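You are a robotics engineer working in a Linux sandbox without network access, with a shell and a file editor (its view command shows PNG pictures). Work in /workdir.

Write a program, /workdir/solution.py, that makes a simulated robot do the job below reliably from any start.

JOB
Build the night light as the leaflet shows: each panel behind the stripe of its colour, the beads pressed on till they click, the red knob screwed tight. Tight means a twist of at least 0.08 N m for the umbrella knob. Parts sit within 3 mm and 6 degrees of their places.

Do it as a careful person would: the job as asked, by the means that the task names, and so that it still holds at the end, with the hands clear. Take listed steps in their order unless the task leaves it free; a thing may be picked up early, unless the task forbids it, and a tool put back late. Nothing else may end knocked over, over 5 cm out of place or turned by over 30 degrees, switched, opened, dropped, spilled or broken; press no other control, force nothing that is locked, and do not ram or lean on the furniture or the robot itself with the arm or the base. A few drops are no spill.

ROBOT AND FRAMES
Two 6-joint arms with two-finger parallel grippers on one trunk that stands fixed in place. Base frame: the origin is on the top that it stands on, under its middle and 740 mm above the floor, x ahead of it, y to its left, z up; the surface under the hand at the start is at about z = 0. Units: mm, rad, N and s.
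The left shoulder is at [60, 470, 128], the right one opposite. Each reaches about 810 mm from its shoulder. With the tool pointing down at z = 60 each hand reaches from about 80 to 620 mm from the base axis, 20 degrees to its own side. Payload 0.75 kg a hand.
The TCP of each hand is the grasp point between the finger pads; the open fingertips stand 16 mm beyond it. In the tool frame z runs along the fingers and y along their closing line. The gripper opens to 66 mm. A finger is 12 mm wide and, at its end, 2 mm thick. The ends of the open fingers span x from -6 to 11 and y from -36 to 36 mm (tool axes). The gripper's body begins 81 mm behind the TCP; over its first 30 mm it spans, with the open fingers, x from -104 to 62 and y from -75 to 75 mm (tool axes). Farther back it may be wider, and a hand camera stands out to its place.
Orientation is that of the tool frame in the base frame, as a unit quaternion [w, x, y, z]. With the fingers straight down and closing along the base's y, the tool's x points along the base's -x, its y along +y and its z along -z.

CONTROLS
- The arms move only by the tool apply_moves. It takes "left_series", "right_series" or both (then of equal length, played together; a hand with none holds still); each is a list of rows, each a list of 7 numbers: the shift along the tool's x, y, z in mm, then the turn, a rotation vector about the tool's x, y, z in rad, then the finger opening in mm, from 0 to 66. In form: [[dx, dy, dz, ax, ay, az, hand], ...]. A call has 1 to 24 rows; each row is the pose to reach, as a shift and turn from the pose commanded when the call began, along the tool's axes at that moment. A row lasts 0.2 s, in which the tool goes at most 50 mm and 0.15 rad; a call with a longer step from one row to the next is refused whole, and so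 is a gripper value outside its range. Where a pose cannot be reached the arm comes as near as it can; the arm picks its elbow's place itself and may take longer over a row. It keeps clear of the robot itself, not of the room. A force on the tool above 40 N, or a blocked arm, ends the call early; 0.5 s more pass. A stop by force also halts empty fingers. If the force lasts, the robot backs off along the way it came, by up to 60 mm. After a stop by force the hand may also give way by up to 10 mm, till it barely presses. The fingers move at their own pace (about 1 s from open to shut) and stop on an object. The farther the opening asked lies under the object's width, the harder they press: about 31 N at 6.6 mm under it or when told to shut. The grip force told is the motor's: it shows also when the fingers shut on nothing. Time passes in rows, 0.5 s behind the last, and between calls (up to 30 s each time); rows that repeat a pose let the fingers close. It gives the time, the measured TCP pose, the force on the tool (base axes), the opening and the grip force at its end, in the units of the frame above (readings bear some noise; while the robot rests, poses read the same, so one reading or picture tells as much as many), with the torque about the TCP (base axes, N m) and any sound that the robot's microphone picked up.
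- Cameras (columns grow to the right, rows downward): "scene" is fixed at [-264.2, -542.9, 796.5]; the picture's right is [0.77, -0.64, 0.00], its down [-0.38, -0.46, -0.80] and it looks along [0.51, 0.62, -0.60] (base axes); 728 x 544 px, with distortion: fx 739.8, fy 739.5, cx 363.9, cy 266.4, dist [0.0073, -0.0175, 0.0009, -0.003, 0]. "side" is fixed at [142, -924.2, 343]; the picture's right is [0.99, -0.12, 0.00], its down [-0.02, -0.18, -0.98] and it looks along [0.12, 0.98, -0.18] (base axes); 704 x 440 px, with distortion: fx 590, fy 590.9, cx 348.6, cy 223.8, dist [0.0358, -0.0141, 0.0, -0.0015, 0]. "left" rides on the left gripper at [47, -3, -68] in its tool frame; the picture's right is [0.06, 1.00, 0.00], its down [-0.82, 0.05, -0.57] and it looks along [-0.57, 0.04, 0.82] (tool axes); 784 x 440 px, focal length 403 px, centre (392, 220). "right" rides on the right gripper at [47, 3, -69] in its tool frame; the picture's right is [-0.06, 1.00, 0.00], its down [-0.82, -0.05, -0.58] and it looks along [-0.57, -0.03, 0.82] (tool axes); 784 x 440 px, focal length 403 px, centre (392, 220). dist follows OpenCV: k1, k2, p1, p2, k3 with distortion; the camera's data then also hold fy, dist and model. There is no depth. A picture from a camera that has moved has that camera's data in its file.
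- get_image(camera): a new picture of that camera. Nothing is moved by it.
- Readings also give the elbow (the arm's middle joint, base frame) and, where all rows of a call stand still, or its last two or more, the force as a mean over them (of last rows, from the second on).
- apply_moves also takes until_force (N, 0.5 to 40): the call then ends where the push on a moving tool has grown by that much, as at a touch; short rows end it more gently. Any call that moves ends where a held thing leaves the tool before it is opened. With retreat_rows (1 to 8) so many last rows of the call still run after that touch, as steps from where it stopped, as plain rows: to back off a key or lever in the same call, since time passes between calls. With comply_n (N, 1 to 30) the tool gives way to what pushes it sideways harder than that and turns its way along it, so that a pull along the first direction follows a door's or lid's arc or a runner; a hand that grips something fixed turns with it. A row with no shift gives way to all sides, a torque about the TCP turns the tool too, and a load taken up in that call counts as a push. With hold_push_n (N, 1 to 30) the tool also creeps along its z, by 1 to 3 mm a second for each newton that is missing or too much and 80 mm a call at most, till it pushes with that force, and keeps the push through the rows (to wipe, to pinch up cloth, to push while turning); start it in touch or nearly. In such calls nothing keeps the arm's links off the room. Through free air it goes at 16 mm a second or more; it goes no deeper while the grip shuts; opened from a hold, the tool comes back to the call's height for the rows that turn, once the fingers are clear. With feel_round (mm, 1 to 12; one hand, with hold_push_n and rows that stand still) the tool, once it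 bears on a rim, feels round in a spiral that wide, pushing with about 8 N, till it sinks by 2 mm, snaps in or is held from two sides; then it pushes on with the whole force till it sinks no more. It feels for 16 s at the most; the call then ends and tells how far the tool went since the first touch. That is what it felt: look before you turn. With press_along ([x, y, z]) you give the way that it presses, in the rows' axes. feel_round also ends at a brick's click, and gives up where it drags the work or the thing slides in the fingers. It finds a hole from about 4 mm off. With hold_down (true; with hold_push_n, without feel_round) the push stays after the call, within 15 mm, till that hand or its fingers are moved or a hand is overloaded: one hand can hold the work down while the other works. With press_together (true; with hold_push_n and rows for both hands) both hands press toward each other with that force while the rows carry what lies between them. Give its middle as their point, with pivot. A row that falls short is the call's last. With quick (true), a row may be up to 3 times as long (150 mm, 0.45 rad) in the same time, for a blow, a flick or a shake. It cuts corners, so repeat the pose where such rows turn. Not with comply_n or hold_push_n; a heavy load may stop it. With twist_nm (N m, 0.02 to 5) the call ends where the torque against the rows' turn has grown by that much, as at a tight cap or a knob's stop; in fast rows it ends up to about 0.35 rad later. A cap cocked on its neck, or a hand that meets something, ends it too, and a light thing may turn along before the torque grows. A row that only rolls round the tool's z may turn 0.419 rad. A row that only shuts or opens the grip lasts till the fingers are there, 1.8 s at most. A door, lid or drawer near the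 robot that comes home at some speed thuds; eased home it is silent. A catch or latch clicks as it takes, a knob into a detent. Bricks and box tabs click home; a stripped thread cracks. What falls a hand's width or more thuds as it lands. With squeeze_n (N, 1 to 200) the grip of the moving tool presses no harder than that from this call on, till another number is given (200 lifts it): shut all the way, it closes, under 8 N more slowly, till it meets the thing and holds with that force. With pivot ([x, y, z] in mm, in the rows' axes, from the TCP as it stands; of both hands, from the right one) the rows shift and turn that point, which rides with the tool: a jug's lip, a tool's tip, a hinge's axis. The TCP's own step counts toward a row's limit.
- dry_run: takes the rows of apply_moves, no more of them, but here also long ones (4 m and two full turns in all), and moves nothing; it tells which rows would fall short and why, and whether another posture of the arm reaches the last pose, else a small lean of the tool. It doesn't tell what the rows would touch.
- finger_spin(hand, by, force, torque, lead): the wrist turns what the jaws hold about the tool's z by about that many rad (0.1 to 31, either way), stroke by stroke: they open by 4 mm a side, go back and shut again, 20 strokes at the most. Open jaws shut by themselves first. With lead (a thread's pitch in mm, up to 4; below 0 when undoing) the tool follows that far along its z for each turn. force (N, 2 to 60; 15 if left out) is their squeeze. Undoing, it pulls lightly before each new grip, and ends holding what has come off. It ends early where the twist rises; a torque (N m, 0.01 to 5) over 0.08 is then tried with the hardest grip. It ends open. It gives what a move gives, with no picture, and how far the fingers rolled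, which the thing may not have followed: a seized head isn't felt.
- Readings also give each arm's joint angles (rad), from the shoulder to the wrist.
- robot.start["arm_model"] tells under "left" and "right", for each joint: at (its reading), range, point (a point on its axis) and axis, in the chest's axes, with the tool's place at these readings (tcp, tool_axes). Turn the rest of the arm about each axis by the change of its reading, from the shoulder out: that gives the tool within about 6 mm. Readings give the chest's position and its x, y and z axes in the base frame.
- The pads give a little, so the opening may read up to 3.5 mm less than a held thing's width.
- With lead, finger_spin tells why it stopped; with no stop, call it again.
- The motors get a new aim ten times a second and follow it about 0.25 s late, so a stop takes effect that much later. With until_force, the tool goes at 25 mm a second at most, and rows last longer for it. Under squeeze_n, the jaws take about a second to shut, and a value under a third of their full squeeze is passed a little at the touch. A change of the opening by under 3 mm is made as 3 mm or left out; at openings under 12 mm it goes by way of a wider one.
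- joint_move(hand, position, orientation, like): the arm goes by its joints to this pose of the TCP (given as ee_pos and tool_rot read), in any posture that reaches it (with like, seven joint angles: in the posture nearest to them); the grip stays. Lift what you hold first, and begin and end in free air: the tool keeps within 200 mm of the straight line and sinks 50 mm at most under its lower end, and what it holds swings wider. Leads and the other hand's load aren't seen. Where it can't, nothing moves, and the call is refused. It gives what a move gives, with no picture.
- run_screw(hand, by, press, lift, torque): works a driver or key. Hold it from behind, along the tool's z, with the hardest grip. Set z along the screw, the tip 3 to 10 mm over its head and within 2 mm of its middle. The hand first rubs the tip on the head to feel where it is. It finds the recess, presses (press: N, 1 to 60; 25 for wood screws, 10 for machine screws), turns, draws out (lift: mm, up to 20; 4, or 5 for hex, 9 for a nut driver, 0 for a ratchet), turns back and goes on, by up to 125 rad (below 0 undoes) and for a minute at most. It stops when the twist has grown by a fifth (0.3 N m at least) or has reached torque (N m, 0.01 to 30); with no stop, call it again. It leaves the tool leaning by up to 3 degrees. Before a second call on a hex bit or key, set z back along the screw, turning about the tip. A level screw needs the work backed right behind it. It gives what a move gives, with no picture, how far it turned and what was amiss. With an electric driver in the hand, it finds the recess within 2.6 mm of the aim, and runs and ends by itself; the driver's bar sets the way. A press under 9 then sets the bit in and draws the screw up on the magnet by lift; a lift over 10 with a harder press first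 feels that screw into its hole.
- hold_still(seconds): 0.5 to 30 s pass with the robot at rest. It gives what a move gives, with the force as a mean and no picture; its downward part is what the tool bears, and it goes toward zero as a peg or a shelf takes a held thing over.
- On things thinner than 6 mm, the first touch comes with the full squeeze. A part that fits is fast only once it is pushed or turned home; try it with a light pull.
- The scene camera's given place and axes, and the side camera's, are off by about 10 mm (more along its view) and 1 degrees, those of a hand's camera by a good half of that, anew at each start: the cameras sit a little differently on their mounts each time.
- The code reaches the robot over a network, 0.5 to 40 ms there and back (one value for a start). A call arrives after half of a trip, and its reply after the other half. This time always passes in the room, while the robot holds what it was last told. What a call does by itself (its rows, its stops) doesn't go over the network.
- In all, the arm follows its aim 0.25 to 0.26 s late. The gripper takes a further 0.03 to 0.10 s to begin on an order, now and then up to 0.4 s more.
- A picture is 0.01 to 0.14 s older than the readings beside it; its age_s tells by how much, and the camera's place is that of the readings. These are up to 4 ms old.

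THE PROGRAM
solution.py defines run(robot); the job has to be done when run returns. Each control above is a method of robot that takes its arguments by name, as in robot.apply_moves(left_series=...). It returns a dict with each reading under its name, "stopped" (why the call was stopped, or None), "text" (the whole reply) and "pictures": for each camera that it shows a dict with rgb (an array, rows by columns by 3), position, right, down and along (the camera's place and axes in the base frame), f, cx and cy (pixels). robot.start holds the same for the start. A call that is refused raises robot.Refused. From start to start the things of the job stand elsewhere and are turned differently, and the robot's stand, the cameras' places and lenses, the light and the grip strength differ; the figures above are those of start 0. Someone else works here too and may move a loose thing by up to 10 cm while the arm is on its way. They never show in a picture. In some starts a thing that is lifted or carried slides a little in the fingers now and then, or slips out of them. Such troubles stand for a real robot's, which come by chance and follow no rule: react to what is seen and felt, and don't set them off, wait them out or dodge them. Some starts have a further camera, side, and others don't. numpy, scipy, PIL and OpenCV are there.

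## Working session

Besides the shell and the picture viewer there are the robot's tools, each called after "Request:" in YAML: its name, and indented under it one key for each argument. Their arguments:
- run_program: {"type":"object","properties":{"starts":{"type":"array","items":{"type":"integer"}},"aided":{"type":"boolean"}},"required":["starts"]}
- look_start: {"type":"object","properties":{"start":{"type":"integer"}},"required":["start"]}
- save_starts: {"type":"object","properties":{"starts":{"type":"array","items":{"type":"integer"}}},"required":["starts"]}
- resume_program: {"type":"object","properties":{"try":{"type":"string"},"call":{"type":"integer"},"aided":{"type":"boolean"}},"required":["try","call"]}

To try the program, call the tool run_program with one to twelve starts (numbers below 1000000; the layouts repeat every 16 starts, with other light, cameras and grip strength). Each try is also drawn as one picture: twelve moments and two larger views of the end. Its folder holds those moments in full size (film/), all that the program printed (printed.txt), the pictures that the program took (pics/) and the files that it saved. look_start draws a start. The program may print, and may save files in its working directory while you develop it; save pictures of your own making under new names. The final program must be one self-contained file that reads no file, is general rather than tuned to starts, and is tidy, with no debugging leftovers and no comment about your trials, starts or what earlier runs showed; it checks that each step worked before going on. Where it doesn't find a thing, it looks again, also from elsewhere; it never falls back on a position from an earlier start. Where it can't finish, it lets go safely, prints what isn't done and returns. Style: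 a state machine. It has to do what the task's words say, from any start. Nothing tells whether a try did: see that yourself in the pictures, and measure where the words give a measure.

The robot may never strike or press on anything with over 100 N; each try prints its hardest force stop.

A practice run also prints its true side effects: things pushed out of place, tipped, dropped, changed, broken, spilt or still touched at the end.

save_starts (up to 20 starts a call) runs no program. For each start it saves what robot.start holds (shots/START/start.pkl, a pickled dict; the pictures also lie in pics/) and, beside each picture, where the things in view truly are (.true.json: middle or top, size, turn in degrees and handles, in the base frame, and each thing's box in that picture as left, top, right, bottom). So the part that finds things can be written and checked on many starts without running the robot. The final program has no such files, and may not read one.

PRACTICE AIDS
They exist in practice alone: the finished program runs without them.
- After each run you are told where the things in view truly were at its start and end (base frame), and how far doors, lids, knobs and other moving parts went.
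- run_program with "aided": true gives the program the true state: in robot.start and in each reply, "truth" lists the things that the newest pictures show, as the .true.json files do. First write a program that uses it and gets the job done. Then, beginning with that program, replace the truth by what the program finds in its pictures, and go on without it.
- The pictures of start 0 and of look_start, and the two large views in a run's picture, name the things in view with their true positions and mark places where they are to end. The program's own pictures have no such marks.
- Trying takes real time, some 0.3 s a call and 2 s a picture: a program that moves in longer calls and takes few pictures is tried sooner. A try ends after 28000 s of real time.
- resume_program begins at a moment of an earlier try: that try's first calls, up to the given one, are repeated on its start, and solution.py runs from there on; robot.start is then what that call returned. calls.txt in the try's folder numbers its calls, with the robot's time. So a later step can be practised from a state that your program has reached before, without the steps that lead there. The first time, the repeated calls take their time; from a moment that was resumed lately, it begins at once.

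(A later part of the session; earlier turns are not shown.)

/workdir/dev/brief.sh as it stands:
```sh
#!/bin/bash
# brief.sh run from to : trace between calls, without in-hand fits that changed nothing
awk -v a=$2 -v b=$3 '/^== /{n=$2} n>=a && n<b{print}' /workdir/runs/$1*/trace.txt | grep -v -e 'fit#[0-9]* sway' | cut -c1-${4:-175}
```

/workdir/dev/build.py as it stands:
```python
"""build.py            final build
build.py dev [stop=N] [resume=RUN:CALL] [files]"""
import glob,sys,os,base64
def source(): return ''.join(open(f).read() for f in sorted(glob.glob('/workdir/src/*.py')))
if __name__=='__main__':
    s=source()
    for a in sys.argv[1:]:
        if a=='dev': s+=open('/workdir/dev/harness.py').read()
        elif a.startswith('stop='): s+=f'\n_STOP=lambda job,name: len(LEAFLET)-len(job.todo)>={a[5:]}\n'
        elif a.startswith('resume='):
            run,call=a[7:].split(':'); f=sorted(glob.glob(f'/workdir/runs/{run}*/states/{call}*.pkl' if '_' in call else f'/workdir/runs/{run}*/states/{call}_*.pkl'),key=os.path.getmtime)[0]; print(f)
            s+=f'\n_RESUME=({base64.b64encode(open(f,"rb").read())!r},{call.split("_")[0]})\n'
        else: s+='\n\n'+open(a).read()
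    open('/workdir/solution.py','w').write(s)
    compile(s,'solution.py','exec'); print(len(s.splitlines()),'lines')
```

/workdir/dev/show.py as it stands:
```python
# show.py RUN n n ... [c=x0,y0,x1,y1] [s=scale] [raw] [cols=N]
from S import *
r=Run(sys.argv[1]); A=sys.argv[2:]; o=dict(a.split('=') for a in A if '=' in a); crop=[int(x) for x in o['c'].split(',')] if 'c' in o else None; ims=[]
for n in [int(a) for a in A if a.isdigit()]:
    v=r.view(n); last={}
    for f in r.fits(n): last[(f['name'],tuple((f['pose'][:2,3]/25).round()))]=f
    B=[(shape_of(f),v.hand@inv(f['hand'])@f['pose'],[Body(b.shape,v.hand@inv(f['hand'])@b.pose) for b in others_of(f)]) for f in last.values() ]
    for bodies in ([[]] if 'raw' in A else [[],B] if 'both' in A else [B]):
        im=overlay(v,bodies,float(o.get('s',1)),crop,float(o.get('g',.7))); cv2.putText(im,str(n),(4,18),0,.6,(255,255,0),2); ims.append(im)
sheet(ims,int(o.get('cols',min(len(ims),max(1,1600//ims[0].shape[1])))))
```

```bash
cd /workdir; cat src/50_planning.py src/55_setup.py src/60_bench.py
```

```text
# ---------------------------------------------------------------- planning

class Space:
    """The free room for the hand, and what it carries, among some bodies."""

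    CELL, ORIGIN, SIZE = 2.0, np.array([-300, -500]), (600, 620)
    MARGINS = (1, 3, 6, 10, 16)
    FLOORS = (1, 1, 1, 20, 48)      # the wide margins also keep clear of loose parts that are not known
    STRIDES = {0: 3, 1: 4, 3: 6, 6: 11, 10: 20, 16: 36}     # mm a row, by the margin that is kept

    def __init__(self, arm, bodies, opening, load=None):
        self.arm = arm
        heights = np.full(self.SIZE, -99, np.float32)
        solids = [carry(frame, solid) for shape, frame in bodies for solid in shape.solids]
        for solid in sorted(solids, key=lambda corners: corners[:, 2].max()):
            cv2.fillConvexPoly(heights, cv2.convexHull(self.cells(solid)[:, ::-1].copy()), solid[:, 2].max())
        discs = [cv2.getStructuringElement(cv2.MORPH_ELLIPSE, (margin | 1,) * 2) for margin in self.MARGINS]
        self.levels = np.array([np.maximum(cv2.dilate(heights, disc) + margin, floor)
                                for disc, margin, floor in zip(discs, self.MARGINS, self.FLOORS)])
        moving = fingers_at(np.eye(4), opening) + ([load] if load else [])
        self.points = np.vstack([PALM] + [carry(frame, shape.skin) for shape, frame in moving])

    def cells(self, points):
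        cells = ((points[:, :2] - self.ORIGIN) / self.CELL).round()
        return np.clip(cells, 0, np.array(self.SIZE) - 1).astype(np.int32)

    def margin(self, hand):
        """The widest of the margins that the hand keeps there; 0 if it touches."""
        points = carry(hand, self.points)
        x, y = self.cells(points).T
        return (0, *self.MARGINS)[(points[:, 2] > self.levels[:, x, y]).all(1).sum()]

    def clearance(self, hand):
        """The margin kept there; 0 also if the arm cannot get there."""
        margin = self.margin(hand)
        return margin if margin and self.arm.posture(hand) is not None else 0

    def stops(self, start, goal):
        """Postures worth going through: behind, over and between two poses."""
        arm = self.arm
        first, last = arm.polar(start), arm.polar(goal)
        places = [arm.polar(hand @ pose(-Z * by)) for hand in (start, goal) for by in (30, 70)]
        for end in (first, last):
            places += [end + [out, 0, up, 0, 0, 0] for out, up in grid([0, 50, -50], [25, 60, 110, 170])]
        for share, height in grid([0.3, 0.7], [200, 260]):
            places.append(first + share * (last - first))
            places[-1][2] = height
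        hands = [arm.eased(arm.from_polar(place), (12, -12, 25, -25)) for place in places]
        return [arm.posture(hand) for hand in hands if self.clearance(hand)]

    def leg(self, first, last, ends):
        """The poses, their spacing and their margins on turning the joints evenly; None if the hand would touch."""
        count = int(norm((last - first) * [450, 400, 300, 150, 150, 80]) / 9) + 1
        before, steps = self.arm.calibration.hand(first), []
        for angles in np.linspace(first, last, count + 1)[1:]:
            hand = self.arm.calibration.hand(angles)
            margin = self.margin(hand) if self.arm.allows(angles) else 0
            if not margin and min(stretch(hand, end) for end in ends) > 12:
                return None
            steps.append((hand, stretch(before, hand), margin))
            before = hand
        return steps

    def route(self, goal):
        """Poses a row apart that lead to the goal, keeping wide margins where they can; None if there is no way."""
        arm = self.arm
        if arm.posture(goal) is None:
            return None
        postures = [arm.angles, arm.posture(goal), *self.stops(arm.hand, goal)]
        hands = [arm.calibration.hand(angles) for angles in postures]
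        ways, queue, order = {0: (0.0, [])}, [], itertools.count()

        def offer(cost, stop, source, steps=None):
            heapq.heappush(queue, (cost + stretch(hands[stop], goal), next(order), cost, stop, source, steps))

        reached = 0
        while reached != 1:
            for stop in set(range(len(hands))) - set(ways) if reached is not None else ():
                offer(ways[reached][0] + stretch(hands[reached], hands[stop]) + 15, stop, reached)
            if not queue:
                return None
            *_, cost, stop, source, steps = heapq.heappop(queue)
            reached = None
            if stop in ways:
                continue
            if steps:
                ways[stop], reached = (cost, ways[source][1] + steps), stop
            elif steps := self.leg(postures[source], postures[stop], hands[:2]):
                risk = sum(length * (36 / self.STRIDES[margin]) ** 1.6 for _, length, margin in steps)
                offer(ways[source][0] + risk + 15, stop, source, steps)
        return self.paced(ways[1][1])

    def paced(self, steps):
        """Thin the steps out to rows, slowly where there is little room and toward the end."""
        margins = [margin for *_, margin in steps] + [6]
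        rows, due, before = [], 0.0, self.arm.hand
        for k, (hand, length, _) in enumerate(steps):
            turn = norm(untwist(inv(before) @ hand)[3:])
            share = max(length / self.STRIDES[min(margins[max(k - 2, 0):k + 4])], turn / 0.13)
            if due and due + share > 1:
                rows, due = rows + [before], 0.0
            due, before = due + share, hand
        return rows + [before]


def share_in_sight(hand, points, bodies):
    """How many of the points no body would hide from the hand's camera."""
    eye, hidden = carry(hand, CAMERA_PLACE), np.zeros(len(points), bool)
    for shape, frame in bodies:
        hidden |= shape.hides(carry(inv(frame), eye), carry(inv(frame), points))
    return 1 - hidden.mean()


def around(hand, target, distance):
    """Poses that look at the target from all sides, first those across the hand's present view."""
    turns = np.array([90, -90, 0, 45, -45, 135, -135, 180]) * DEG
    return [aimed(target, yaw_of(hand) + turn, (0, -15 * DEG), distance) for turn in turns]


def aimed(target, yaw, tilt, distance):
    """The pose of the hand from which its camera has the target well in the picture."""
    hand = hand_pose(0, yaw, rot(Z * yaw) @ np.r_[tilt, 0])
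    return shifted(hand, target - carry(hand, CAMERA_PLACE + distance * rot(Y * -21 * DEG) @ Z))


# ------------------------------------------------------------------- setup

# Poses from which the table is looked over: radius, bearing, height, outward lean, spin (mm, degrees).
LOOKOUTS = [(270, -31, 250, 0, -49), (380, -20, 220, -20, -150), (380, -65, 280, -20, -150), (460, -65, 280, 0, -45),
            (460, -65, 240, -10, 30), (460, -50, 260, 0, 120), (300, -80, 280, 0, 150), (300, -70, 230, 0, -165),
            (320, -30, 220, 0, 30), (330, -55, 240, 0, -100)]
# Views of the base that move every joint: yaw, two tilts (degrees) and distance.
TOUR = [(-150, -25, 20, 230), (-150, 25, 0, 270), (-120, 25, -20, 330), (-30, -25, -20, 330), (30, -25, 20, 270),
        (60, -25, -20, 330), (30, 25, -20, 270), (-30, 25, -20, 330), (-30, 25, 20, 230)]


def lookouts(arm):
    return [arm.from_polar((radius, bearing * DEG, z, 0, lean * DEG, spin * DEG))
            for radius, bearing, z, lean, spin in LOOKOUTS]


def park(arm):
    """Take an idle arm over to its own side."""
    side = np.sign(arm.shoulder[1])
    if arm.hand[1, 3] * side < 300:
        arm.jump(hand_pose((380, 440 * side, 240)))


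def calibrate(arm):
    """Find the base, and learn from views of it where the hand truly is.

    Returns the base's pose and the pictures taken.
    """
    views, sightings = [], []

    def sight(view, guess, reach):
        found = sight_plate(view, guess, reach)
        views.append(view)
        if found.share > 0.7 and found.count > 200:
            sightings.append((view, found._replace(pose=inv(view.camera) @ found.pose)))
        return upright((*found.pose[:2, 3], PLATE_TOP), yaw_of(found.pose))

    def solve(plate):
        return arm.calibration.solve([(arm.angles_at(view), found) for view, found in sightings], plate)

    for lookout in lookouts(arm):
        arm.jump(lookout)
        view = mask_dark_fingers(arm.look())
        plate = sight(view, spot_plate(view), 9)
        if sightings:
            break
    else:
        raise Trouble('the base is nowhere to be seen')
    for yaw, roll, pitch, distance in TOUR:
        plate, _ = solve(plate)
        hand = aimed(plate[:3, 3], yaw * DEG, np.array([roll, pitch]) * DEG, distance)
        if arm.posture(hand) is not None:
            arm.move(hand)
            sight(mask_dark_fingers(arm.look()), plate, 24)
    first = arm.mounts[0]
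    mount = first @ twist(np.mean([untwist(inv(first) @ mount) for mount in arm.mounts], 0))
    arm.calibration = Calibration(arm.chain, mount)
    plate, misfits = solve(plate)
    while misfits.max() > 4 and len(sightings) > 5:
        del sightings[misfits.argmax()]
        plate, misfits = solve(plate)
    if len(sightings) < 5 or misfits.max() > 4:
        raise Trouble('the views of the base do not agree')

    for view in views:
        view.camera, view.usable[:] = arm.calibration.mount, True
    fingers = fit(views[1::2], finger_outline(arm.gap), np.eye(4), [0, 0, 0, 0, 0, 0.05], reaches=(12, 8, 4, 2, 1.5))
    fingers = fit(views[1::2], finger_outline(arm.gap), fingers.pose, [1, 1, 1, 0, 0, 0.05], reaches=(3, 2, 1.5))
    arm.calibration.fingers = fingers.pose
    return plate, [arm.place_view(view, arm.angles_at(view)) for view in views]


# ------------------------------------------------------------------- bench

@dataclasses.dataclass(eq=False)
class Part:
    """One of the things that go into the night light."""

    kind: Kind
    pose: np.ndarray = None     # None while its place is not known, or it is in the hand
    level: float = 0.0          # the height at which it rests
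    slot: int = None            # which of its kind's places in the night light it has got
    last: np.ndarray = None     # where it was when it was lost from sight
    fast: bool = False          # whether it has clicked on or been screwed on, and must not be lifted

    def lose(self, place):
        self.pose, self.slot, self.fast, self.last = None, None, False, place[:3, 3]

    @property
    def body(self):
        return Body(self.kind.shape, self.pose)


# The leaflet's order: each part with the corner or side that it goes to.
LEAFLET = [(LIGHT, 0), *((POST, k) for k in range(4)), *zip(PANELS, range(4)), (ROOF, 0),
           *((BEAD, k) for k in range(4)), (KNOB, 0)]
# Beyond this corner, from the base, stands the leaflet, whose drawings are not to be taken for parts.
LEAFLET_CORNER = (215, -130)


class Bench:
    """What is known of the things on the table."""

    def __init__(self, plate, shoulder):
        self.plate = plate
        self.parts = [Part(kind) for kind, _ in LEAFLET]
        self.fixtures = [Body(TRUNK, np.eye(4)), Body(ARM_FOOT, upright((*shoulder[:2], 0))), Body(JIG, plate)]
        self.vacant = []            # kinds and the poses from which they were taken
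        places = grid(np.arange(0, 760, 4), np.arange(-300, 800, 4))
        leaflet = (places - plate[:2, 3] > LEAFLET_CORNER).all(1)
        self.places = places[(norm(places - shoulder[:2]) < 770) & ~leaflet]

    def bodies(self, *but):
        return self.fixtures + [part.body for part in self.parts if part.pose is not None and part not in but]

    def waiting(self, kind):
        return [part for part in self.parts if part.kind is kind and part.slot is None]

    def fitted(self, kind, slot=0):
        return next(part for part in self.parts if part.kind is kind and part.slot == slot % 4)

    def discover(self, views, kind, near=None):
        """Give places to the waiting parts of a kind that have none."""
        lost = [part for part in self.waiting(kind) if part.pose is None]
        places = self.places if near is None else self.places[norm(self.places - near[:2]) < 170]
        places = places[np.abs(carry(inv(self.plate), np.c_[places, places[:, 0]])[:, :2]).max(1) > 70]
        for guess, _ in itertools.islice(candidates(views, kind, places), 2 * len(lost) + 4) if lost else ():
            taken = [part.pose[:2, 3] for part in self.parts if part.pose is not None]
            if taken and norm(np.array(taken) - guess[:2, 3]).min() < 13:
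                continue
            found = locate(views, kind, guess, 10, self.bodies())
            if found.share > 0.55 and found.count > 25:
                part = lost.pop()
                part.pose, part.level = found.pose, kind.rest
                if kind.rack:
                    self.fixtures.append(Body(kind.rack, found.pose))
                if not lost:
                    return

    def vacate(self, part):
        if part.level == part.kind.rest:
            self.vacant.append((part.kind, upright(part.pose[:3, 3], yaw_of(part.pose))))
        part.lose(part.pose)

    def free_places(self, kind):
        """Where a part of this kind may be stood: in its rack, or where a loose part was taken from."""
        return [place for other, place in self.vacant if other.rack is kind.rack]

    def hints(self, kind):
        """Places near which to look first for a part that has none."""
        racks = [frame[:3, 3] for shape, frame in self.fixtures if shape is kind.rack]
        lasts = [part.last for part in self.waiting(kind) if part.last is not None]
        return lasts + [np.mean(racks, 0)] if racks else lasts

    def follow(self, view):
        """Note which loose parts this picture shows to be gone from their places, and which lost ones it shows."""
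        for part in self.parts:
            if part.slot is None and part.pose is not None and not part.kind.rack:
                points, colour, _ = part.kind.signs[0]
                points = carry(part.pose, points)
                points = points[view.sees(points, self.bodies(part))]
                if len(points) > 3 and view.sample(view.colours[colour], view.project(points[None])).mean() < 60:
                    part.lose(part.pose)
        for kind in (LIGHT, ROOF, KNOB, BEAD):
            self.discover([view], kind, view.hand[:3, 3])

    def anchors(self, kind, slot):
        """The fitted parts that hold this one; none if the base does."""
        if kind in PANELS:
            return [self.fitted(POST, slot - 1), self.fitted(POST, slot)]
        if kind is ROOF:
            return [self.fitted(POST, k) for k in range(4)]
        return [self.fitted(ROOF)] if kind in (BEAD, KNOB) else []

    def seat(self, kind, slot):
        """The pose in which a part is to end."""
        side, anchors = self.plate @ upright((0, 0, 0), slot * QUARTER), self.anchors(kind, slot)
        if kind is LIGHT:
            return shifted(side, -Z * POCKET_DEPTH)
        if kind is POST:
            return side @ pose((CORNER, CORNER, 0))
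        if kind is KNOB:
            return upright(carry(anchors[0].pose, Z * BOSS_TOP))
        if kind is BEAD:
            turn = QUARTER * round((yaw_of(side) - yaw_of(anchors[0].pose)) / QUARTER)
            return upright(carry(anchors[0].pose, rot(Z * turn) @ (CORNER, CORNER, ROOF_THICKNESS)))
        tops = np.array([carry(post.pose, Z * POST_TOP) for post in anchors])
        if kind is ROOF:
            yaw = np.angle(np.sum((tops[:, 0] + 1j * tops[:, 1]) * np.exp(-1j * (np.arange(4) + 0.5) * QUARTER)))
            return upright(tops.mean(0), yaw)
        along = tops[1] - tops[0]
        return upright(tops.mean(0) - Z * POST_TOP, np.arctan2(along[1], along[0]))

    def review(self, view, kind, slot, load=()):
        """Bring all that is built up to date from what holds a part; tells whether enough of that showed."""
        anchors = self.anchors(kind, slot)
        if kind in (BEAD, KNOB):
            frame, level, shape = anchors[0].pose, PLATE_TOP + ROOF.level, ROOF.shape
        else:
            frame, level = self.plate, PLATE_TOP
            shape = joined([Body(PLATE, np.eye(4))] + [Body(POST.shape, inv(frame) @ post.pose) for post in anchors])
        others = [*self.bodies(*anchors), *load]
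        start = upright((*frame[:2, 3], level), yaw_of(frame))
        start = search([view], shape, start, twist_grid(x=(2.4, 0.6), y=(2.4, 0.6)), 1.5, others)
        found = fit([view], shape, start, [1.5, 1.5, 0.8, 0.004, 0.004, 0.006], others, (5, 3, 2, 1.5))
        if found.share < 0.55 or found.count < 30:
            return False
        change = twist(untwist(found.pose @ inv(frame)))
        self.plate = change @ self.plate
        for part in self.parts:
            if part.slot is not None:
                part.pose = change @ part.pose
        return True

    def refit(self, views, part):
        """Bring the pose of a standing part up to date; returns the share of its edges that showed."""
        leans = lean_of(part.pose) > 2 * DEG
        start = part.pose if leans else upright((*part.pose[:2, 3], part.level), yaw_of(part.pose))
        spread = [1.2, 1.2, 0.7, 0.004, 0.004, 0.02 * bool(part.kind.period)]
        found = fit(views, part.kind.shape, start, spread, self.bodies(part), (8, 4, 2.5, 1.5))
        if found.share > 0.45 and found.count > 25:
            part.pose = found.pose
        return found.share
```

```bash
cd /workdir/dev; export OMP_NUM_THREADS=1 OPENBLAS_NUM_THREADS=1; python3 show.py 025_start62 267 269 271 273 277 310 raw cols=2; sh brief.sh 025_start62 255 280 | cut -c1-220
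```

```text
== 261 t=302 real=549 insert yellow panel 2
  move#262 lower_to x2 to [264.1 194.3 182.7] err [ 0.79 -0.21 -0.31 -0.15 -0.19 -0.04] F [-0.6  0.2  2.5] gap 2.8 off [ 1.04 -0.43 85.73]
    fit#263 locate_held yellow panel v1 s0.97 n138 [-0.    0.    0.02 -0.1   0.02 -0.05]
    fit#263 locate_held yellow panel v1 s0.97 n138 [-0.01  0.    0.04 -0.1   0.03 -0.05]
    fit#263 review other v1 s0.84 n472 [-0.37  0.2   0.03  0.24  0.39 -0.25]
  move#264 lower_to x2 to [265.3 194.  176.9] err [ 0.56  0.51 -0.95 -0.05  0.09  0.3 ] F [-0.1 -0.3  2.6] gap 2.8 off [ 0.5   0.44 79.06]
    fit#265 locate_held yellow panel v1 s0.97 n131 [-0.01 -0.    0.01  0.07  0.01  0.02]
    fit#265 locate_held yellow panel v1 s0.97 n131 [-0.01 -0.01  0.02  0.07  0.01  0.02]
    fit#265 review other v1 s0.84 n465 [-0.52  0.41 -0.26  0.13  0.46  0.01]
  move#266 lower_to x3 to [265.5 194.  166.6] err [ 0.13  0.7  -0.53 -0.03 -0.01  0.17] F [-0.1 -0.1  2.2] gap 2.8 off [ 0.18  0.66 69.48]
    fit#267 locate_held yellow panel v1 s0.98 n124 [-0.    0.    0.01  0.    0.   -0.  ]
    fit#267 locate_held yellow panel v1 s0.98 n124 [-0.01  0.    0.02  0.    0.   -0.  ]
    fit#267 review other v1 s0.74 n440 [-0.2   0.76 -0.41  0.02  0.63  0.24]
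  move#268 lower_to x8 to [265.5 194.2 136.6] err [-0.38  0.3   0.01 -0.   -0.04 -0.2 ] F [ 0.7 -0.9  2.7] gap 2.8 off [-0.37  0.3  40.01]
    fit#269 locate_held yellow panel v1 s0.94 n106 [ 0.01  0.02  0.02  0.11  0.01 -0.01]
    fit#269 locate_held yellow panel v1 s0.95 n106 [ 0.    0.01  0.06  0.16  0.   -0.  ]
    fit#269 review other v1 s0.81 n410 [-0.66  0.25 -0.53 -0.11  0.69  0.16]
  move#270 lower_to x11 to [265.5 193.9  95.5] err [ 0.03  1.19  3.59 -0.1  -0.31  0.21] F [-2.5  3.6 14.1] gap 2.9 off [0.5  1.05 2.61]
    fit#271 locate_held yellow panel v1 s0.81 n64 [-0.02  0.08 -0.03  0.08 -0.02 -0.23]
    fit#271 locate_held yellow panel v1 s0.84 n64 [-0.    0.12 -0.06  0.44 -0.03 -0.04]
    fit#271 locate_held yellow panel v1 s0.77 n64 [ 0.01  0.13 -0.02  0.41 -0.13 -0.03]
    fit#271 locate_held yellow panel v1 s0.89 n66 [-0.02 -0.14 -0.05  0.37 -0.06 -0.25]
    fit#271 locate_held yellow panel v1 s0.68 n111 [-0.21 -0.27 -0.53  0.56  1.06 -0.49]
    fit#271 locate_held yellow panel v1 s0.72 n117 [ 0.07 -0.24 -0.18  0.46  0.33 -0.45]
    fit#271 review other v1 s0.34 n457 [-0.29  0.44  0.18  0.01  0.27 -0.11]
  move#272 lower_to7 x2 to [265.4 193.9  95.5] err [ 0.25  1.28  2.5  -0.05 -0.15  0.44] F [-2.   3.5 16.7] gap 2.8 off [0.56 1.22 1.51]
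    fit#273 locate_held yellow panel v1 s0.83 n64 [-0.01  0.06 -0.02  0.05 -0.02  0.07]
    fit#273 locate_held yellow panel v1 s0.84 n64 [-0.    0.04 -0.05  0.15 -0.02  0.09]
    fit#273 locate_held yellow panel v1 s0.84 n64 [ 0.03  0.03 -0.08  0.17 -0.    0.09]
    fit#273 locate_held yellow panel v1 s0.91 n65 [ 0.03 -0.05  0.    0.1   0.21 -0.03]
    fit#273 review other v1 s0.35 n454 [-0.42 -0.19 -0.05 -0.09  0.28 -0.25]
  move#274 let_go x1 to [266.  195.4  97.9] err [-0.31 -0.27 -0.3  -0.13  0.04  0.15] F [-1.3 -0.3  3.1] gap 2.9 off [0.5  0.98 1.16]
  move#276 let_go x3 to [265.9 195.6 130.7] err [ 0.34  0.02 -2.5  -0.04 -0.11 -0.02] F [ 0.4 -1.2 -3.7] gap 23.0
== 276 t=316 real=577 inspect yellow panel 2
    fit#277 review other v1 s0.37 n654 [ 0.42 -0.15  0.68 -0.23 -0.16  0.17]
    fit#277 locate_over yellow panel v1 s1.00 n60 [ 0.07 -0.52  0.2   0.06  0.01 -0.12]
    fit#277 locate_over yellow panel v1 s1.00 n64 [ 0.44  0.16  1.08 -0.14  0.59 -0.13]
== 277 t=316 real=579 advance yellow panel 2
== 277 t=316 real=579 choose pink panel 3
== 277 t=316 real=579 approach pink panel 3
  move#278 travel x13 to [372.  418.2 114.9] err [-0.41 -0.27 -0.4  -0.01  0.25  0.09] F [-0.2 -1.   2.8] gap 23.0
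    fit#280 locate pink panel v1 s0.98 n136 [ 0.52  0.45 -0.34  0.14 -0.14  0.12]
```

View /workdir/v/a.png

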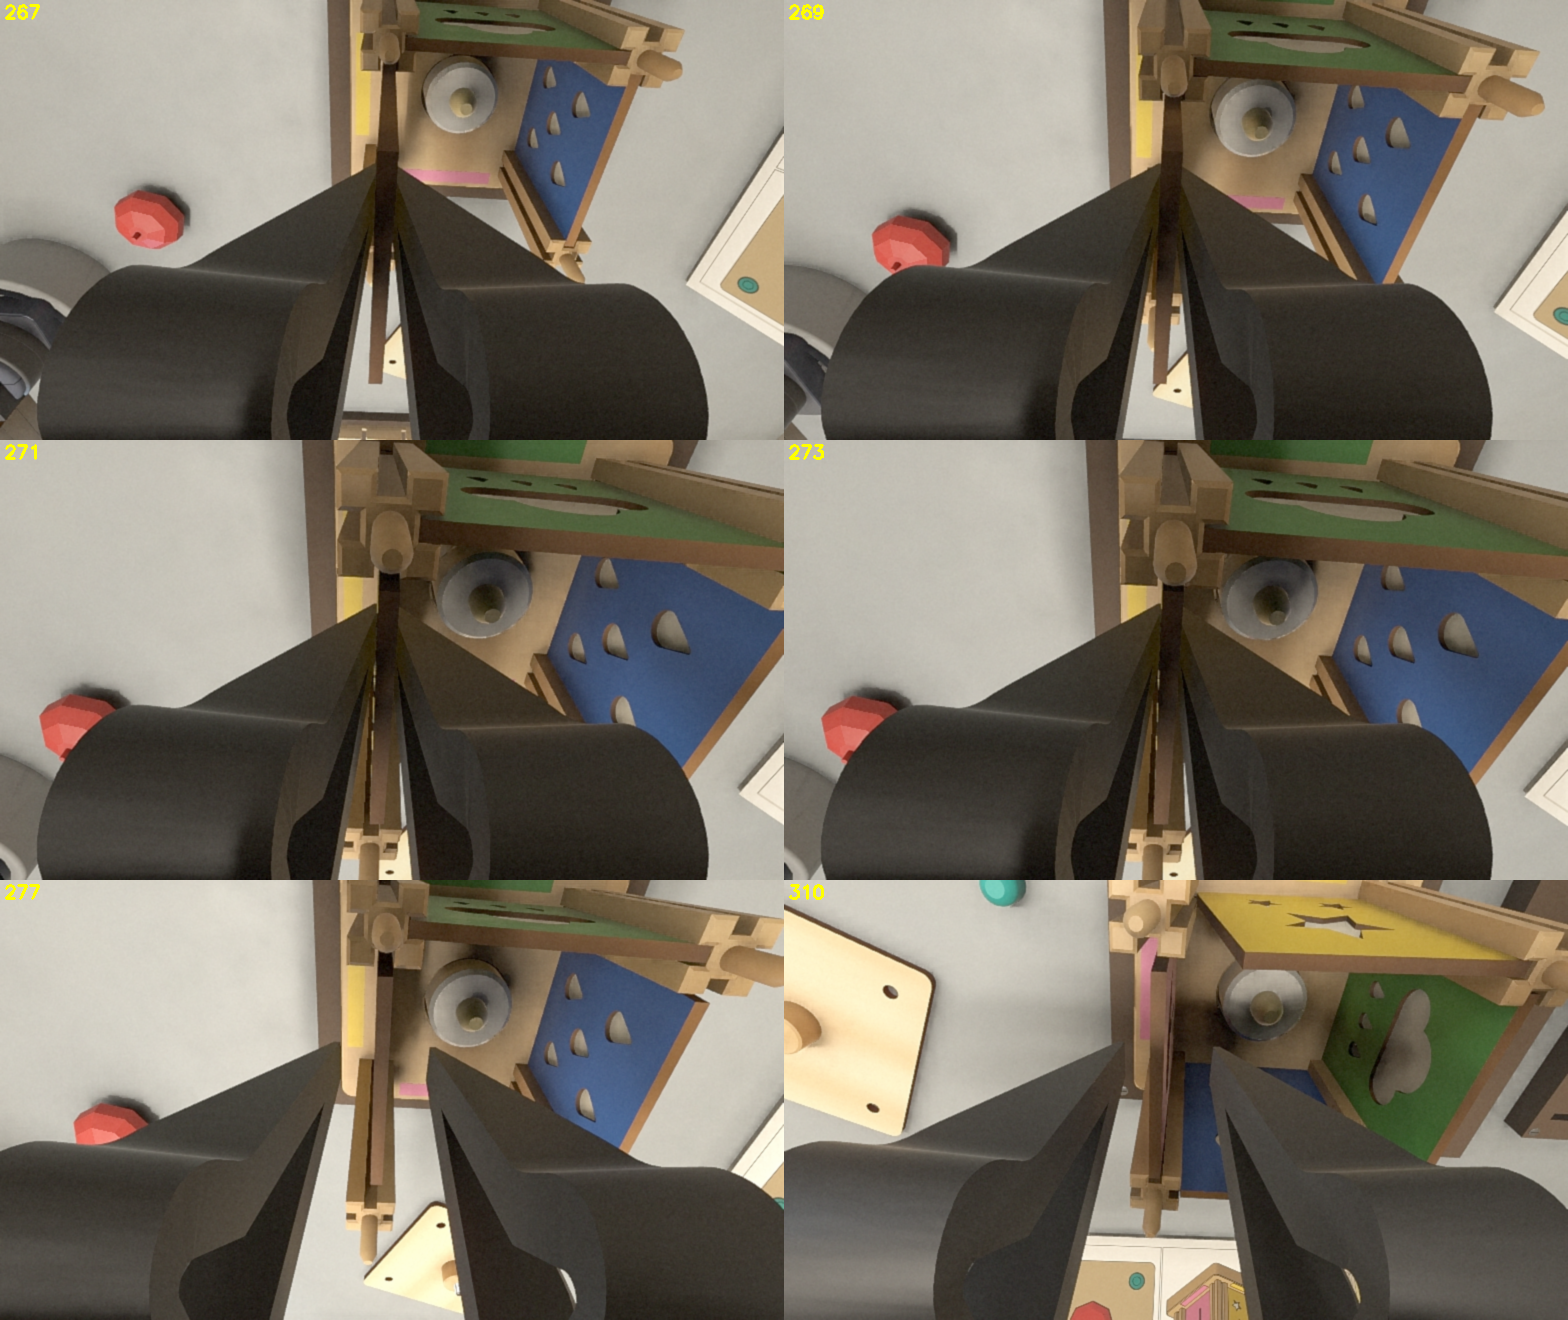

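```bash
cd /workdir/dev; export OMP_NUM_THREADS=1 OPENBLAS_NUM_THREADS=1; grep -n "post" ../runs/025_start62/trace.txt | grep -A3 "inspect" | cut -c1-200 | head -30; sh brief.sh 025_start62 245 262 | cut -c1-220; cat show.py; sed -n 1,200p S.py
```

```text
158:== 87 t=129 real=274 inspect post 0
160:    fit#88 locate_over post v1 s0.79 n298 [ 0.03  0.22 -0.61  0.09 -0.    0.07]
161:    fit#88 locate_over post v1 s0.79 n297 [0.06 0.23 0.21 0.1  0.02 0.08]
162:== 88 t=129 real=275 advance post 0
--
227:== 114 t=153 real=319 inspect post 1
229:    fit#115 locate_over post v1 s0.84 n304 [ 0.39  0.01 -1.13  0.06  0.06 -0.  ]
230:    fit#115 locate_over post v1 s0.85 n302 [ 0.43  0.01 -1.42  0.06  0.1   0.  ]
231:== 115 t=153 real=321 advance post 1
--
300:== 141 t=179 real=364 inspect post 2
302:    fit#142 locate_over post v1 s0.81 n303 [ 0.47  0.2  -1.34  0.1   0.07 -0.05]
303:    fit#142 locate_over post v1 s0.81 n303 [ 0.51  0.21 -1.59  0.11  0.11 -0.05]
304:== 142 t=179 real=365 advance post 2
--
373:== 168 t=206 real=411 inspect post 3
375:    fit#169 locate_over post v1 s0.78 n327 [ 0.14  0.14 -0.75  0.09 -0.   -0.07]
376:    fit#169 locate_over post v1 s0.78 n327 [ 0.16  0.15 -0.89  0.09  0.02 -0.03]
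377:== 169 t=206 real=413 advance post 3
== 249 t=291 real=527 bring yellow panel 2
  move#250 travel x13 to [264.4 193.9 217.4] err [ 1.54  0.48  0.05  0.09  0.27 -0.27] F [ 0.6 -1.4  2.4] gap 2.8 off [  1.11   0.61 121.03]
    fit#252 locate_held yellow panel v1 s0.98 n160 [-0.03  0.02  0.03  0.06 -0.01  0.09]
    fit#252 locate_held yellow panel v1 s0.99 n160 [-0.05  0.02  0.07  0.06 -0.02  0.09]
    fit#252 review other v1 s0.85 n448 [ 0.38  0.95  0.37  0.2  -0.27  0.19]
== 252 t=296 real=534 line_up yellow panel 2
  move#253 line_up x4 to [264.  194.1 194.6] err [-0.2  -0.13 -0.57  0.08  0.02 -0.31] F [ 0.8 -0.6  2.6] gap 2.8 off [-0.3  -0.01 97.41]
  move#254 line_up x2 to [264.  194.1 189.1] err [ 0.99  0.35 -0.25 -0.08  0.01  0.05] F [0.2 0.4 2.2] gap 2.8 off [ 0.98  0.25 92.27]
    fit#255 locate_held yellow panel v1 s0.99 n145 [ 0.01  0.01  0.05 -0.02  0.03 -0.01]
    fit#255 locate_held yellow panel v1 s0.99 n145 [-0.02  0.01  0.13 -0.02  0.03 -0.01]
    fit#255 review other v1 s0.87 n446 [ 0.26  0.27 -0.22  0.17 -0.18 -0.01]
  move#256 line_up x1 to [263.8 193.8 194.1] err [-0.29 -0.25 -0.1   0.11  0.18  0.11] F [ 1.3 -1.  -3. ] gap 2.8 off [-0.51 -0.1  97.87]
  move#257 line_up x2 to [263.8 193.8 188.6] err [ 0.43 -0.56  1.64 -0.13 -0.23  0.14] F [ 1.2 -1.8  2.3] gap 2.8 off [ 0.78 -0.74 94.17]
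    fit#258 locate_held yellow panel v1 s0.98 n160 [-0.03 -0.    0.04  0.01 -0.02  0.02]
    fit#258 locate_held yellow panel v1 s0.98 n160 [-0.06 -0.    0.11  0.01 -0.03  0.02]
    fit#258 review other v1 s0.82 n465 [ 0.37  0.52  0.66  0.26 -0.22  0.05]
  move#259 line_up x1 to [264.1 194.2 195. ] err [-0.62 -0.22 -0.85  0.33  0.11  0.03] F [ 0.5 -1.4 -3.5] gap 2.8 off [-0.77  0.25 97.08]
  move#260 line_up x2 to [264.1 194.2 189.5] err [-0.57 -0.13  0.95 -0.15 -0.06 -0.01] F [ 2.7 -4.2  0.8] gap 2.8 off [-0.49 -0.34 93.48]
    fit#261 locate_held yellow panel v1 s0.97 n155 [-0.02 -0.    0.04  0.04 -0.01  0.01]
    fit#261 locate_held yellow panel v1 s0.97 n160 [-0.04 -0.    0.1   0.05 -0.02  0.01]
    fit#261 review other v1 s0.84 n466 [ 0.62  0.59  0.37  0.23 -0.22 -0.01]
== 261 t=302 real=549 insert yellow panel 2
  move#262 lower_to x2 to [264.1 194.3 182.7] err [ 0.79 -0.21 -0.31 -0.15 -0.19 -0.04] F [-0.6  0.2  2.5] gap 2.8 off [ 1.04 -0.43 85.73]
    fit#263 locate_held yellow panel v1 s0.97 n138 [-0.    0.    0.02 -0.1   0.02 -0.05]
    fit#263 locate_held yellow panel v1 s0.97 n138 [-0.01  0.    0.04 -0.1   0.03 -0.05]
    fit#263 review other v1 s0.84 n472 [-0.37  0.2   0.03  0.24  0.39 -0.25]
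  move#264 lower_to x2 to [265.3 194.  176.9] err [ 0.56  0.51 -0.95 -0.05  0.09  0.3 ] F [-0.1 -0.3  2.6] gap 2.8 off [ 0.5   0.44 79.06]
    fit#265 locate_held yellow panel v1 s0.97 n131 [-0.01 -0.    0.01  0.07  0.01  0.02]
    fit#265 locate_held yellow panel v1 s0.97 n131 [-0.01 -0.01  0.02  0.07  0.01  0.02]
    fit#265 review other v1 s0.84 n465 [-0.52  0.41 -0.26  0.13  0.46  0.01]
  move#266 lower_to x3 to [265.5 194.  166.6] err [ 0.13  0.7  -0.53 -0.03 -0.01  0.17] F [-0.1 -0.1  2.2] gap 2.8 off [ 0.18  0.66 69.48]
    fit#267 locate_held yellow panel v1 s0.98 n124 [-0.    0.    0.01  0.    0.   -0.  ]
    fit#267 locate_held yellow panel v1 s0.98 n124 [-0.01  0.    0.02  0.    0.   -0.  ]
    fit#267 review other v1 s0.74 n440 [-0.2   0.76 -0.41  0.02  0.63  0.24]
  move#268 lower_to x8 to [265.5 194.2 136.6] err [-0.38  0.3   0.01 -0.   -0.04 -0.2 ] F [ 0.7 -0.9  2.7] gap 2.8 off [-0.37  0.3  40.01]
    fit#269 locate_held yellow panel v1 s0.94 n106 [ 0.01  0.02  0.02  0.11  0.01 -0.01]
    fit#269 locate_held yellow panel v1 s0.95 n106 [ 0.    0.01  0.06  0.16  0.   -0.  ]
    fit#269 review other v1 s0.81 n410 [-0.66  0.25 -0.53 -0.11  0.69  0.16]
  move#270 lower_to x11 to [265.5 193.9  95.5] err [ 0.03  1.19  3.59 -0.1  -0.31  0.21] F [-2.5  3.6 14.1] gap 2.9 off [0.5  1.05 2.61]
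    fit#271 locate_held yellow panel v1 s0.81 n64 [-0.02  0.08 -0.03  0.08 -0.02 -0.23]
    fit#271 locate_held yellow panel v1 s0.84 n64 [-0.    0.12 -0.06  0.44 -0.03 -0.04]
    fit#271 locate_held yellow panel v1 s0.77 n64 [ 0.01  0.13 -0.02  0.41 -0.13 -0.03]
    fit#271 locate_held yellow panel v1 s0.89 n66 [-0.02 -0.14 -0.05  0.37 -0.06 -0.25]
    fit#271 locate_held yellow panel v1 s0.68 n111 [-0.21 -0.27 -0.53  0.56  1.06 -0.49]
    fit#271 locate_held yellow panel v1 s0.72 n117 [ 0.07 -0.24 -0.18  0.46  0.33 -0.45]
    fit#271 review other v1 s0.34 n457 [-0.29  0.44  0.18  0.01  0.27 -0.11]
  move#272 lower_to7 x2 to [265.4 193.9  95.5] err [ 0.25  1.28  2.5  -0.05 -0.15  0.44] F [-2.   3.5 16.7] gap 2.8 off [0.56 1.22 1.51]
    fit#273 locate_held yellow panel v1 s0.83 n64 [-0.01  0.06 -0.02  0.05 -0.02  0.07]
    fit#273 locate_held yellow panel v1 s0.84 n64 [-0.    0.04 -0.05  0.15 -0.02  0.09]
    fit#273 locate_held yellow panel v1 s0.84 n64 [ 0.03  0.03 -0.08  0.17 -0.    0.09]
    fit#273 locate_held yellow panel v1 s0.91 n65 [ 0.03 -0.05  0.    0.1   0.21 -0.03]
    fit#273 review other v1 s0.35 n454 [-0.42 -0.19 -0.05 -0.09  0.28 -0.25]
  move#274 let_go x1 to [266.  195.4  97.9] err [-0.31 -0.27 -0.3  -0.13  0.04  0.15] F [-1.3 -0.3  3.1] gap 2.9 off [0.5  0.98 1.16]
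  move#276 let_go x3 to [265.9 195.6 130.7] err [ 0.34  0.02 -2.5  -0.04 -0.11 -0.02] F [ 0.4 -1.2 -3.7] gap 23.0
# show.py RUN n n ... [c=x0,y0,x1,y1] [s=scale] [raw] [cols=N]
from S import *
r=Run(sys.argv[1]); A=sys.argv[2:]; o=dict(a.split('=') for a in A if '=' in a); crop=[int(x) for x in o['c'].split(',')] if 'c' in o else None; ims=[]
for n in [int(a) for a in A if a.isdigit()]:
    v=r.view(n); last={}
    for f in r.fits(n): last[(f['name'],tuple((f['pose'][:2,3]/25).round()))]=f
    B=[(shape_of(f),v.hand@inv(f['hand'])@f['pose'],[Body(b.shape,v.hand@inv(f['hand'])@b.pose) for b in others_of(f)]) for f in last.values() ]
    for bodies in ([[]] if 'raw' in A else [[],B] if 'both' in A else [B]):
        im=overlay(v,bodies,float(o.get('s',1)),crop,float(o.get('g',.7))); cv2.putText(im,str(n),(4,18),0,.6,(255,255,0),2); ims.append(im)
sheet(ims,int(o.get('cols',min(len(ims),max(1,1600//ims[0].shape[1])))))
import sys; sys.path.insert(0,'/workdir/dev')
import build as _b
open('/tmp/_sol.py','w').write(_b.source())
exec(compile(_b.source(),'/tmp/_sol.py','exec'))
import pickle,glob,json,time
np.set_printoptions(precision=2,suppress=True,linewidth=200)
def qpose(r,side='left'):
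    q=r[side+'_tool_rot']; return pose(r[side+'_ee_pos'],Rotation.from_quat([q[1],q[2],q[3],q[0]]).as_matrix())
def overlay(view,bodies,scale=2,crop=None,gamma=.8,others=()):
    im=(255*(np.clip(view.image,0,255)/255.)**gamma).astype('u1')
    x0=y0=0
    if crop is not None:
        x0,y0,x1,y1=[int(v) for v in crop]; p=600; im=cv2.copyMakeBorder(im,p,p,p,p,cv2.BORDER_CONSTANT)[max(y0+p,0):y1+p,max(x0+p,0):x1+p]
    im=cv2.resize(im,None,fx=scale,fy=scale,interpolation=cv2.INTER_CUBIC)
    for sh,fr,*o in bodies:
        e=visible_edges(view,sh,fr,o[0] if o else others)
        if not len(e.points): continue
        tc=inv(view.camera)@fr; px=view.pixels(carry(tc,e.points)); t,hit=match_edges(view,e,tc,1.5); good=hit&(norm(t-px)<.8)
        for u,g in zip(px,good):
            c=((u-[x0,y0]+.5)*scale-.5); cv2.circle(im,(int(c[0]*16),int(c[1]*16)),16 if scale>2 else 12,(0,255,0) if g else (255,0,255),-1,cv2.LINE_AA,4)
    return im
def crop_at(view,p,half=60):
    u=view.project(np.asarray(p,float)); return (int(u[0])-half,int(u[1])-half,int(u[0])+half,int(u[1])+half)
def sheet(ims,cols,out='/workdir/v/a.png'):
    h=max(i.shape[0] for i in ims); w=max(i.shape[1] for i in ims)
    ims=[cv2.copyMakeBorder(i,0,h-i.shape[0],0,w-i.shape[1],cv2.BORDER_CONSTANT) for i in ims]
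    while len(ims)%cols: ims.append(ims[0]*0)
    cv2.imwrite(out,np.vstack([np.hstack(ims[i:i+cols]) for i in range(0,len(ims),cols)])[...,::-1])
def unshave(d,gap=66):
    v=View(dict(rgb=d['rgb'],f=403.4,cx=392,cy=220,position=[0,0,0],right=X,down=Y,along=Z),d['camera'],d['hand'],fingers_at(d['hand'],d.get('gap',gap)))
    v.image=d['rgb'].astype('f4'); return v
PAL=dict(dark=(40,40,40),wood=(200,150,90),yellow=(255,255,0),green=(0,200,0),teal=(0,255,255),blue=(0,0,255),pink=(255,100,220),red=(255,0,0),white=(255,255,255))
def maskpic(v):
    m=colour_masks(v); im=np.full(v.image.shape,120,'u1')
    for k in PAL: im[m[k]>.5]=PAL[k]
    return im
def rundir(d): return sorted(glob.glob(f'/workdir/runs/{d}*'))[0]
def load_rec(d):
    d=rundir(d); f=open(f'{d}/rec.pkl','rb'); R=[]
    while True:
        try: R.append(pickle.load(f))
        except EOFError: break
    G=[r for n,k,r in R if n=='get_image' and not isinstance(r,tuple)]
    F=sorted([x for x in glob.glob(d+'/pics/*.png') if '/000_' not in x],key=lambda x:int(x.split('/')[-1].split('_')[0]))
    if G and any(p['rgb'] is None for p in G[0]['pictures'].values()):
        for r,x in zip(G,F[-len(G):]):
            for p in r['pictures'].values(): p['file']=x
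    return R
def pic_of(r):
    p=list(r['pictures'].values())[0]
    return p if p['rgb'] is not None else {**p,'rgb':cv2.imread(p['file'])[...,::-1].copy()}
KINDS={k.name:k for k in (POST,*PANELS,LIGHT,ROOF,BEAD,KNOB)}
SHARED=[PLATE, JIG, TRUNK, ARM_FOOT] + [x for k in (POST, *PANELS, LIGHT, ROOF, BEAD, KNOB) for x in (k, k.shape, k.rack) if x is not None]
class Run:
    def __init__(s,d):
        s.R=load_rec(d); s.F=pickle.load(open(rundir(d)+'/fits.pkl','rb')); s.n0=int(open(rundir(d)+'/trace.txt').readline().split()[1])
    def fits(s,n): return [f for f in s.F if f['n']==n]
    def view(s,n):
        F=s.fits(n); p=pic_of(s.R[n-s.n0][2])
        if not F: return View(p)
        f=F[-1]; return View(p,f['camera'],f['hand'],fingers_at(f['hand'],f['gap']))
def shape_of(f): return PLATE if f['name'] in ('plate','other') else KINDS[f['name']].shape
def others_of(f): return [Body(SHARED[i],p) for i,p in f['others']]
def prose(r): return ' | '.join(l for l in r['text'].splitlines() if not l.startswith(('left_', 'right_', 'chest', 'time_s','left joints','right joints')))
class ReplayEnd(BaseException): pass
class Replay:
    class Refused(Exception): pass
    def __init__(s,d,stop=None): s.R=load_rec(d); s.start=s.R[0][2]; s.n=0; s.stop=stop
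    def __getattr__(s,name):
        def call(**kw):
            s.n+=1
            if s.n>=len(s.R) or (s.stop and s.n>s.stop): raise ReplayEnd('end')
            n,k,r=s.R[s.n]
            if n!=name: raise ReplayEnd(f'diverged at {s.n}: {n} vs {name}')
            if isinstance(r,tuple): raise s.Refused(r[1])
            if n=='get_image': r={**r,'pictures':{c:pic_of(r) for c in r['pictures']}}
            return r
        return call
from scipy.spatial import cKDTree
def parfit(make,p,groups,free=None,iters=4):
    """groups: list of [views,pose,spread,others]; fits shape params and poses"""
    p=dict(p); free=free or list(p)
    for it in range(iters):
        sh=make(**p); alts=[make(**{**p,k:p[k]+.05}) for k in free]; n=len(free); H=np.eye(n)*1.; g=np.zeros(n); tot=[]
        for G in groups:
            f=fit(G[0],sh,G[1],G[2],G[3],reaches=(4,2.5,2) if it<2 else (2,1.5)); G[1]=f.pose; A=[];r=[]
            for v in G[0]:
                e=visible_edges(v,sh,f.pose,G[3])
                if not len(e.points): continue
                tc=inv(v.camera)@f.pose; tg,hit=match_edges(v,e,tc,4 if it<2 else 2); P,N,tg=e.points[hit],e.normals[hit],tg[hit]
                if not len(P): continue
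                err,Jp=misfit(v,tc,P,N,tg); D=sh.edges[cKDTree(sh.edges[:,:3]).query(P)[1],3:6]; cols=[]
                for a in alts:
                    key=lambda P,D:np.c_[P,3*np.abs(D)]
                    d=a.edges[cKDTree(key(a.edges[:,:3],a.edges[:,3:6])).query(key(P,D))[1],:3]-P; d-=D*(d*D).sum(1)[:,None]; d[norm(d)>.2]=0
                    cols.append((Jp[:,:3]*d).sum(1)/.05)
                A.append(np.c_[np.array(cols).T,Jp]); r.append(err)
            A=np.vstack(A); r=np.concatenate(r); w=1/(1+(r/(1.5 if it<2 else .7))**2)**2; M=A.T@(A*w[:,None]); b=A.T@(w*r); Pi=np.linalg.inv(M[n:,n:]+np.diag(1/np.maximum(G[2],1e-6)**2))
            H+=M[:n,:n]-M[:n,n:]@Pi@M[n:,:n]; g+=b[:n]-M[:n,n:]@Pi@b[n:]; tot.append(round(f.share,2))
        x=np.linalg.solve(H,g)
        for k,d in zip(free,x): p[k]+=d
    sd=np.sqrt(np.diag(np.linalg.inv(H))); print({k:f'{p[k]:.2f}+-{s:.2f}' for k,s in zip(free,sd)},tot); return p
def truth(st):
    T={}
    for f in glob.glob(f'/workdir/shots/{st%16}/pics/*.true.json'):
        for t in json.load(open(f))['things']: T[(t['name'],tuple(t['centre']))]=t
    return list(T.values())
def load_state(run,name,robot=None):
    """the job as it was at a state of a run"""
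    G=globals(); 
    if '_load' not in G:
        src=open('/workdir/dev/harness.py').read(); exec(src[src.index('_SHARED ='):src.index('_FITS = []')].replace('_pk.','pickle.'),G)
    f=sorted(glob.glob(rundir(run)+f'/states/{name}*.pkl'),key=__import__('os').path.getmtime)[0]
    return _load(open(f,'rb').read(),robot)[0]
```

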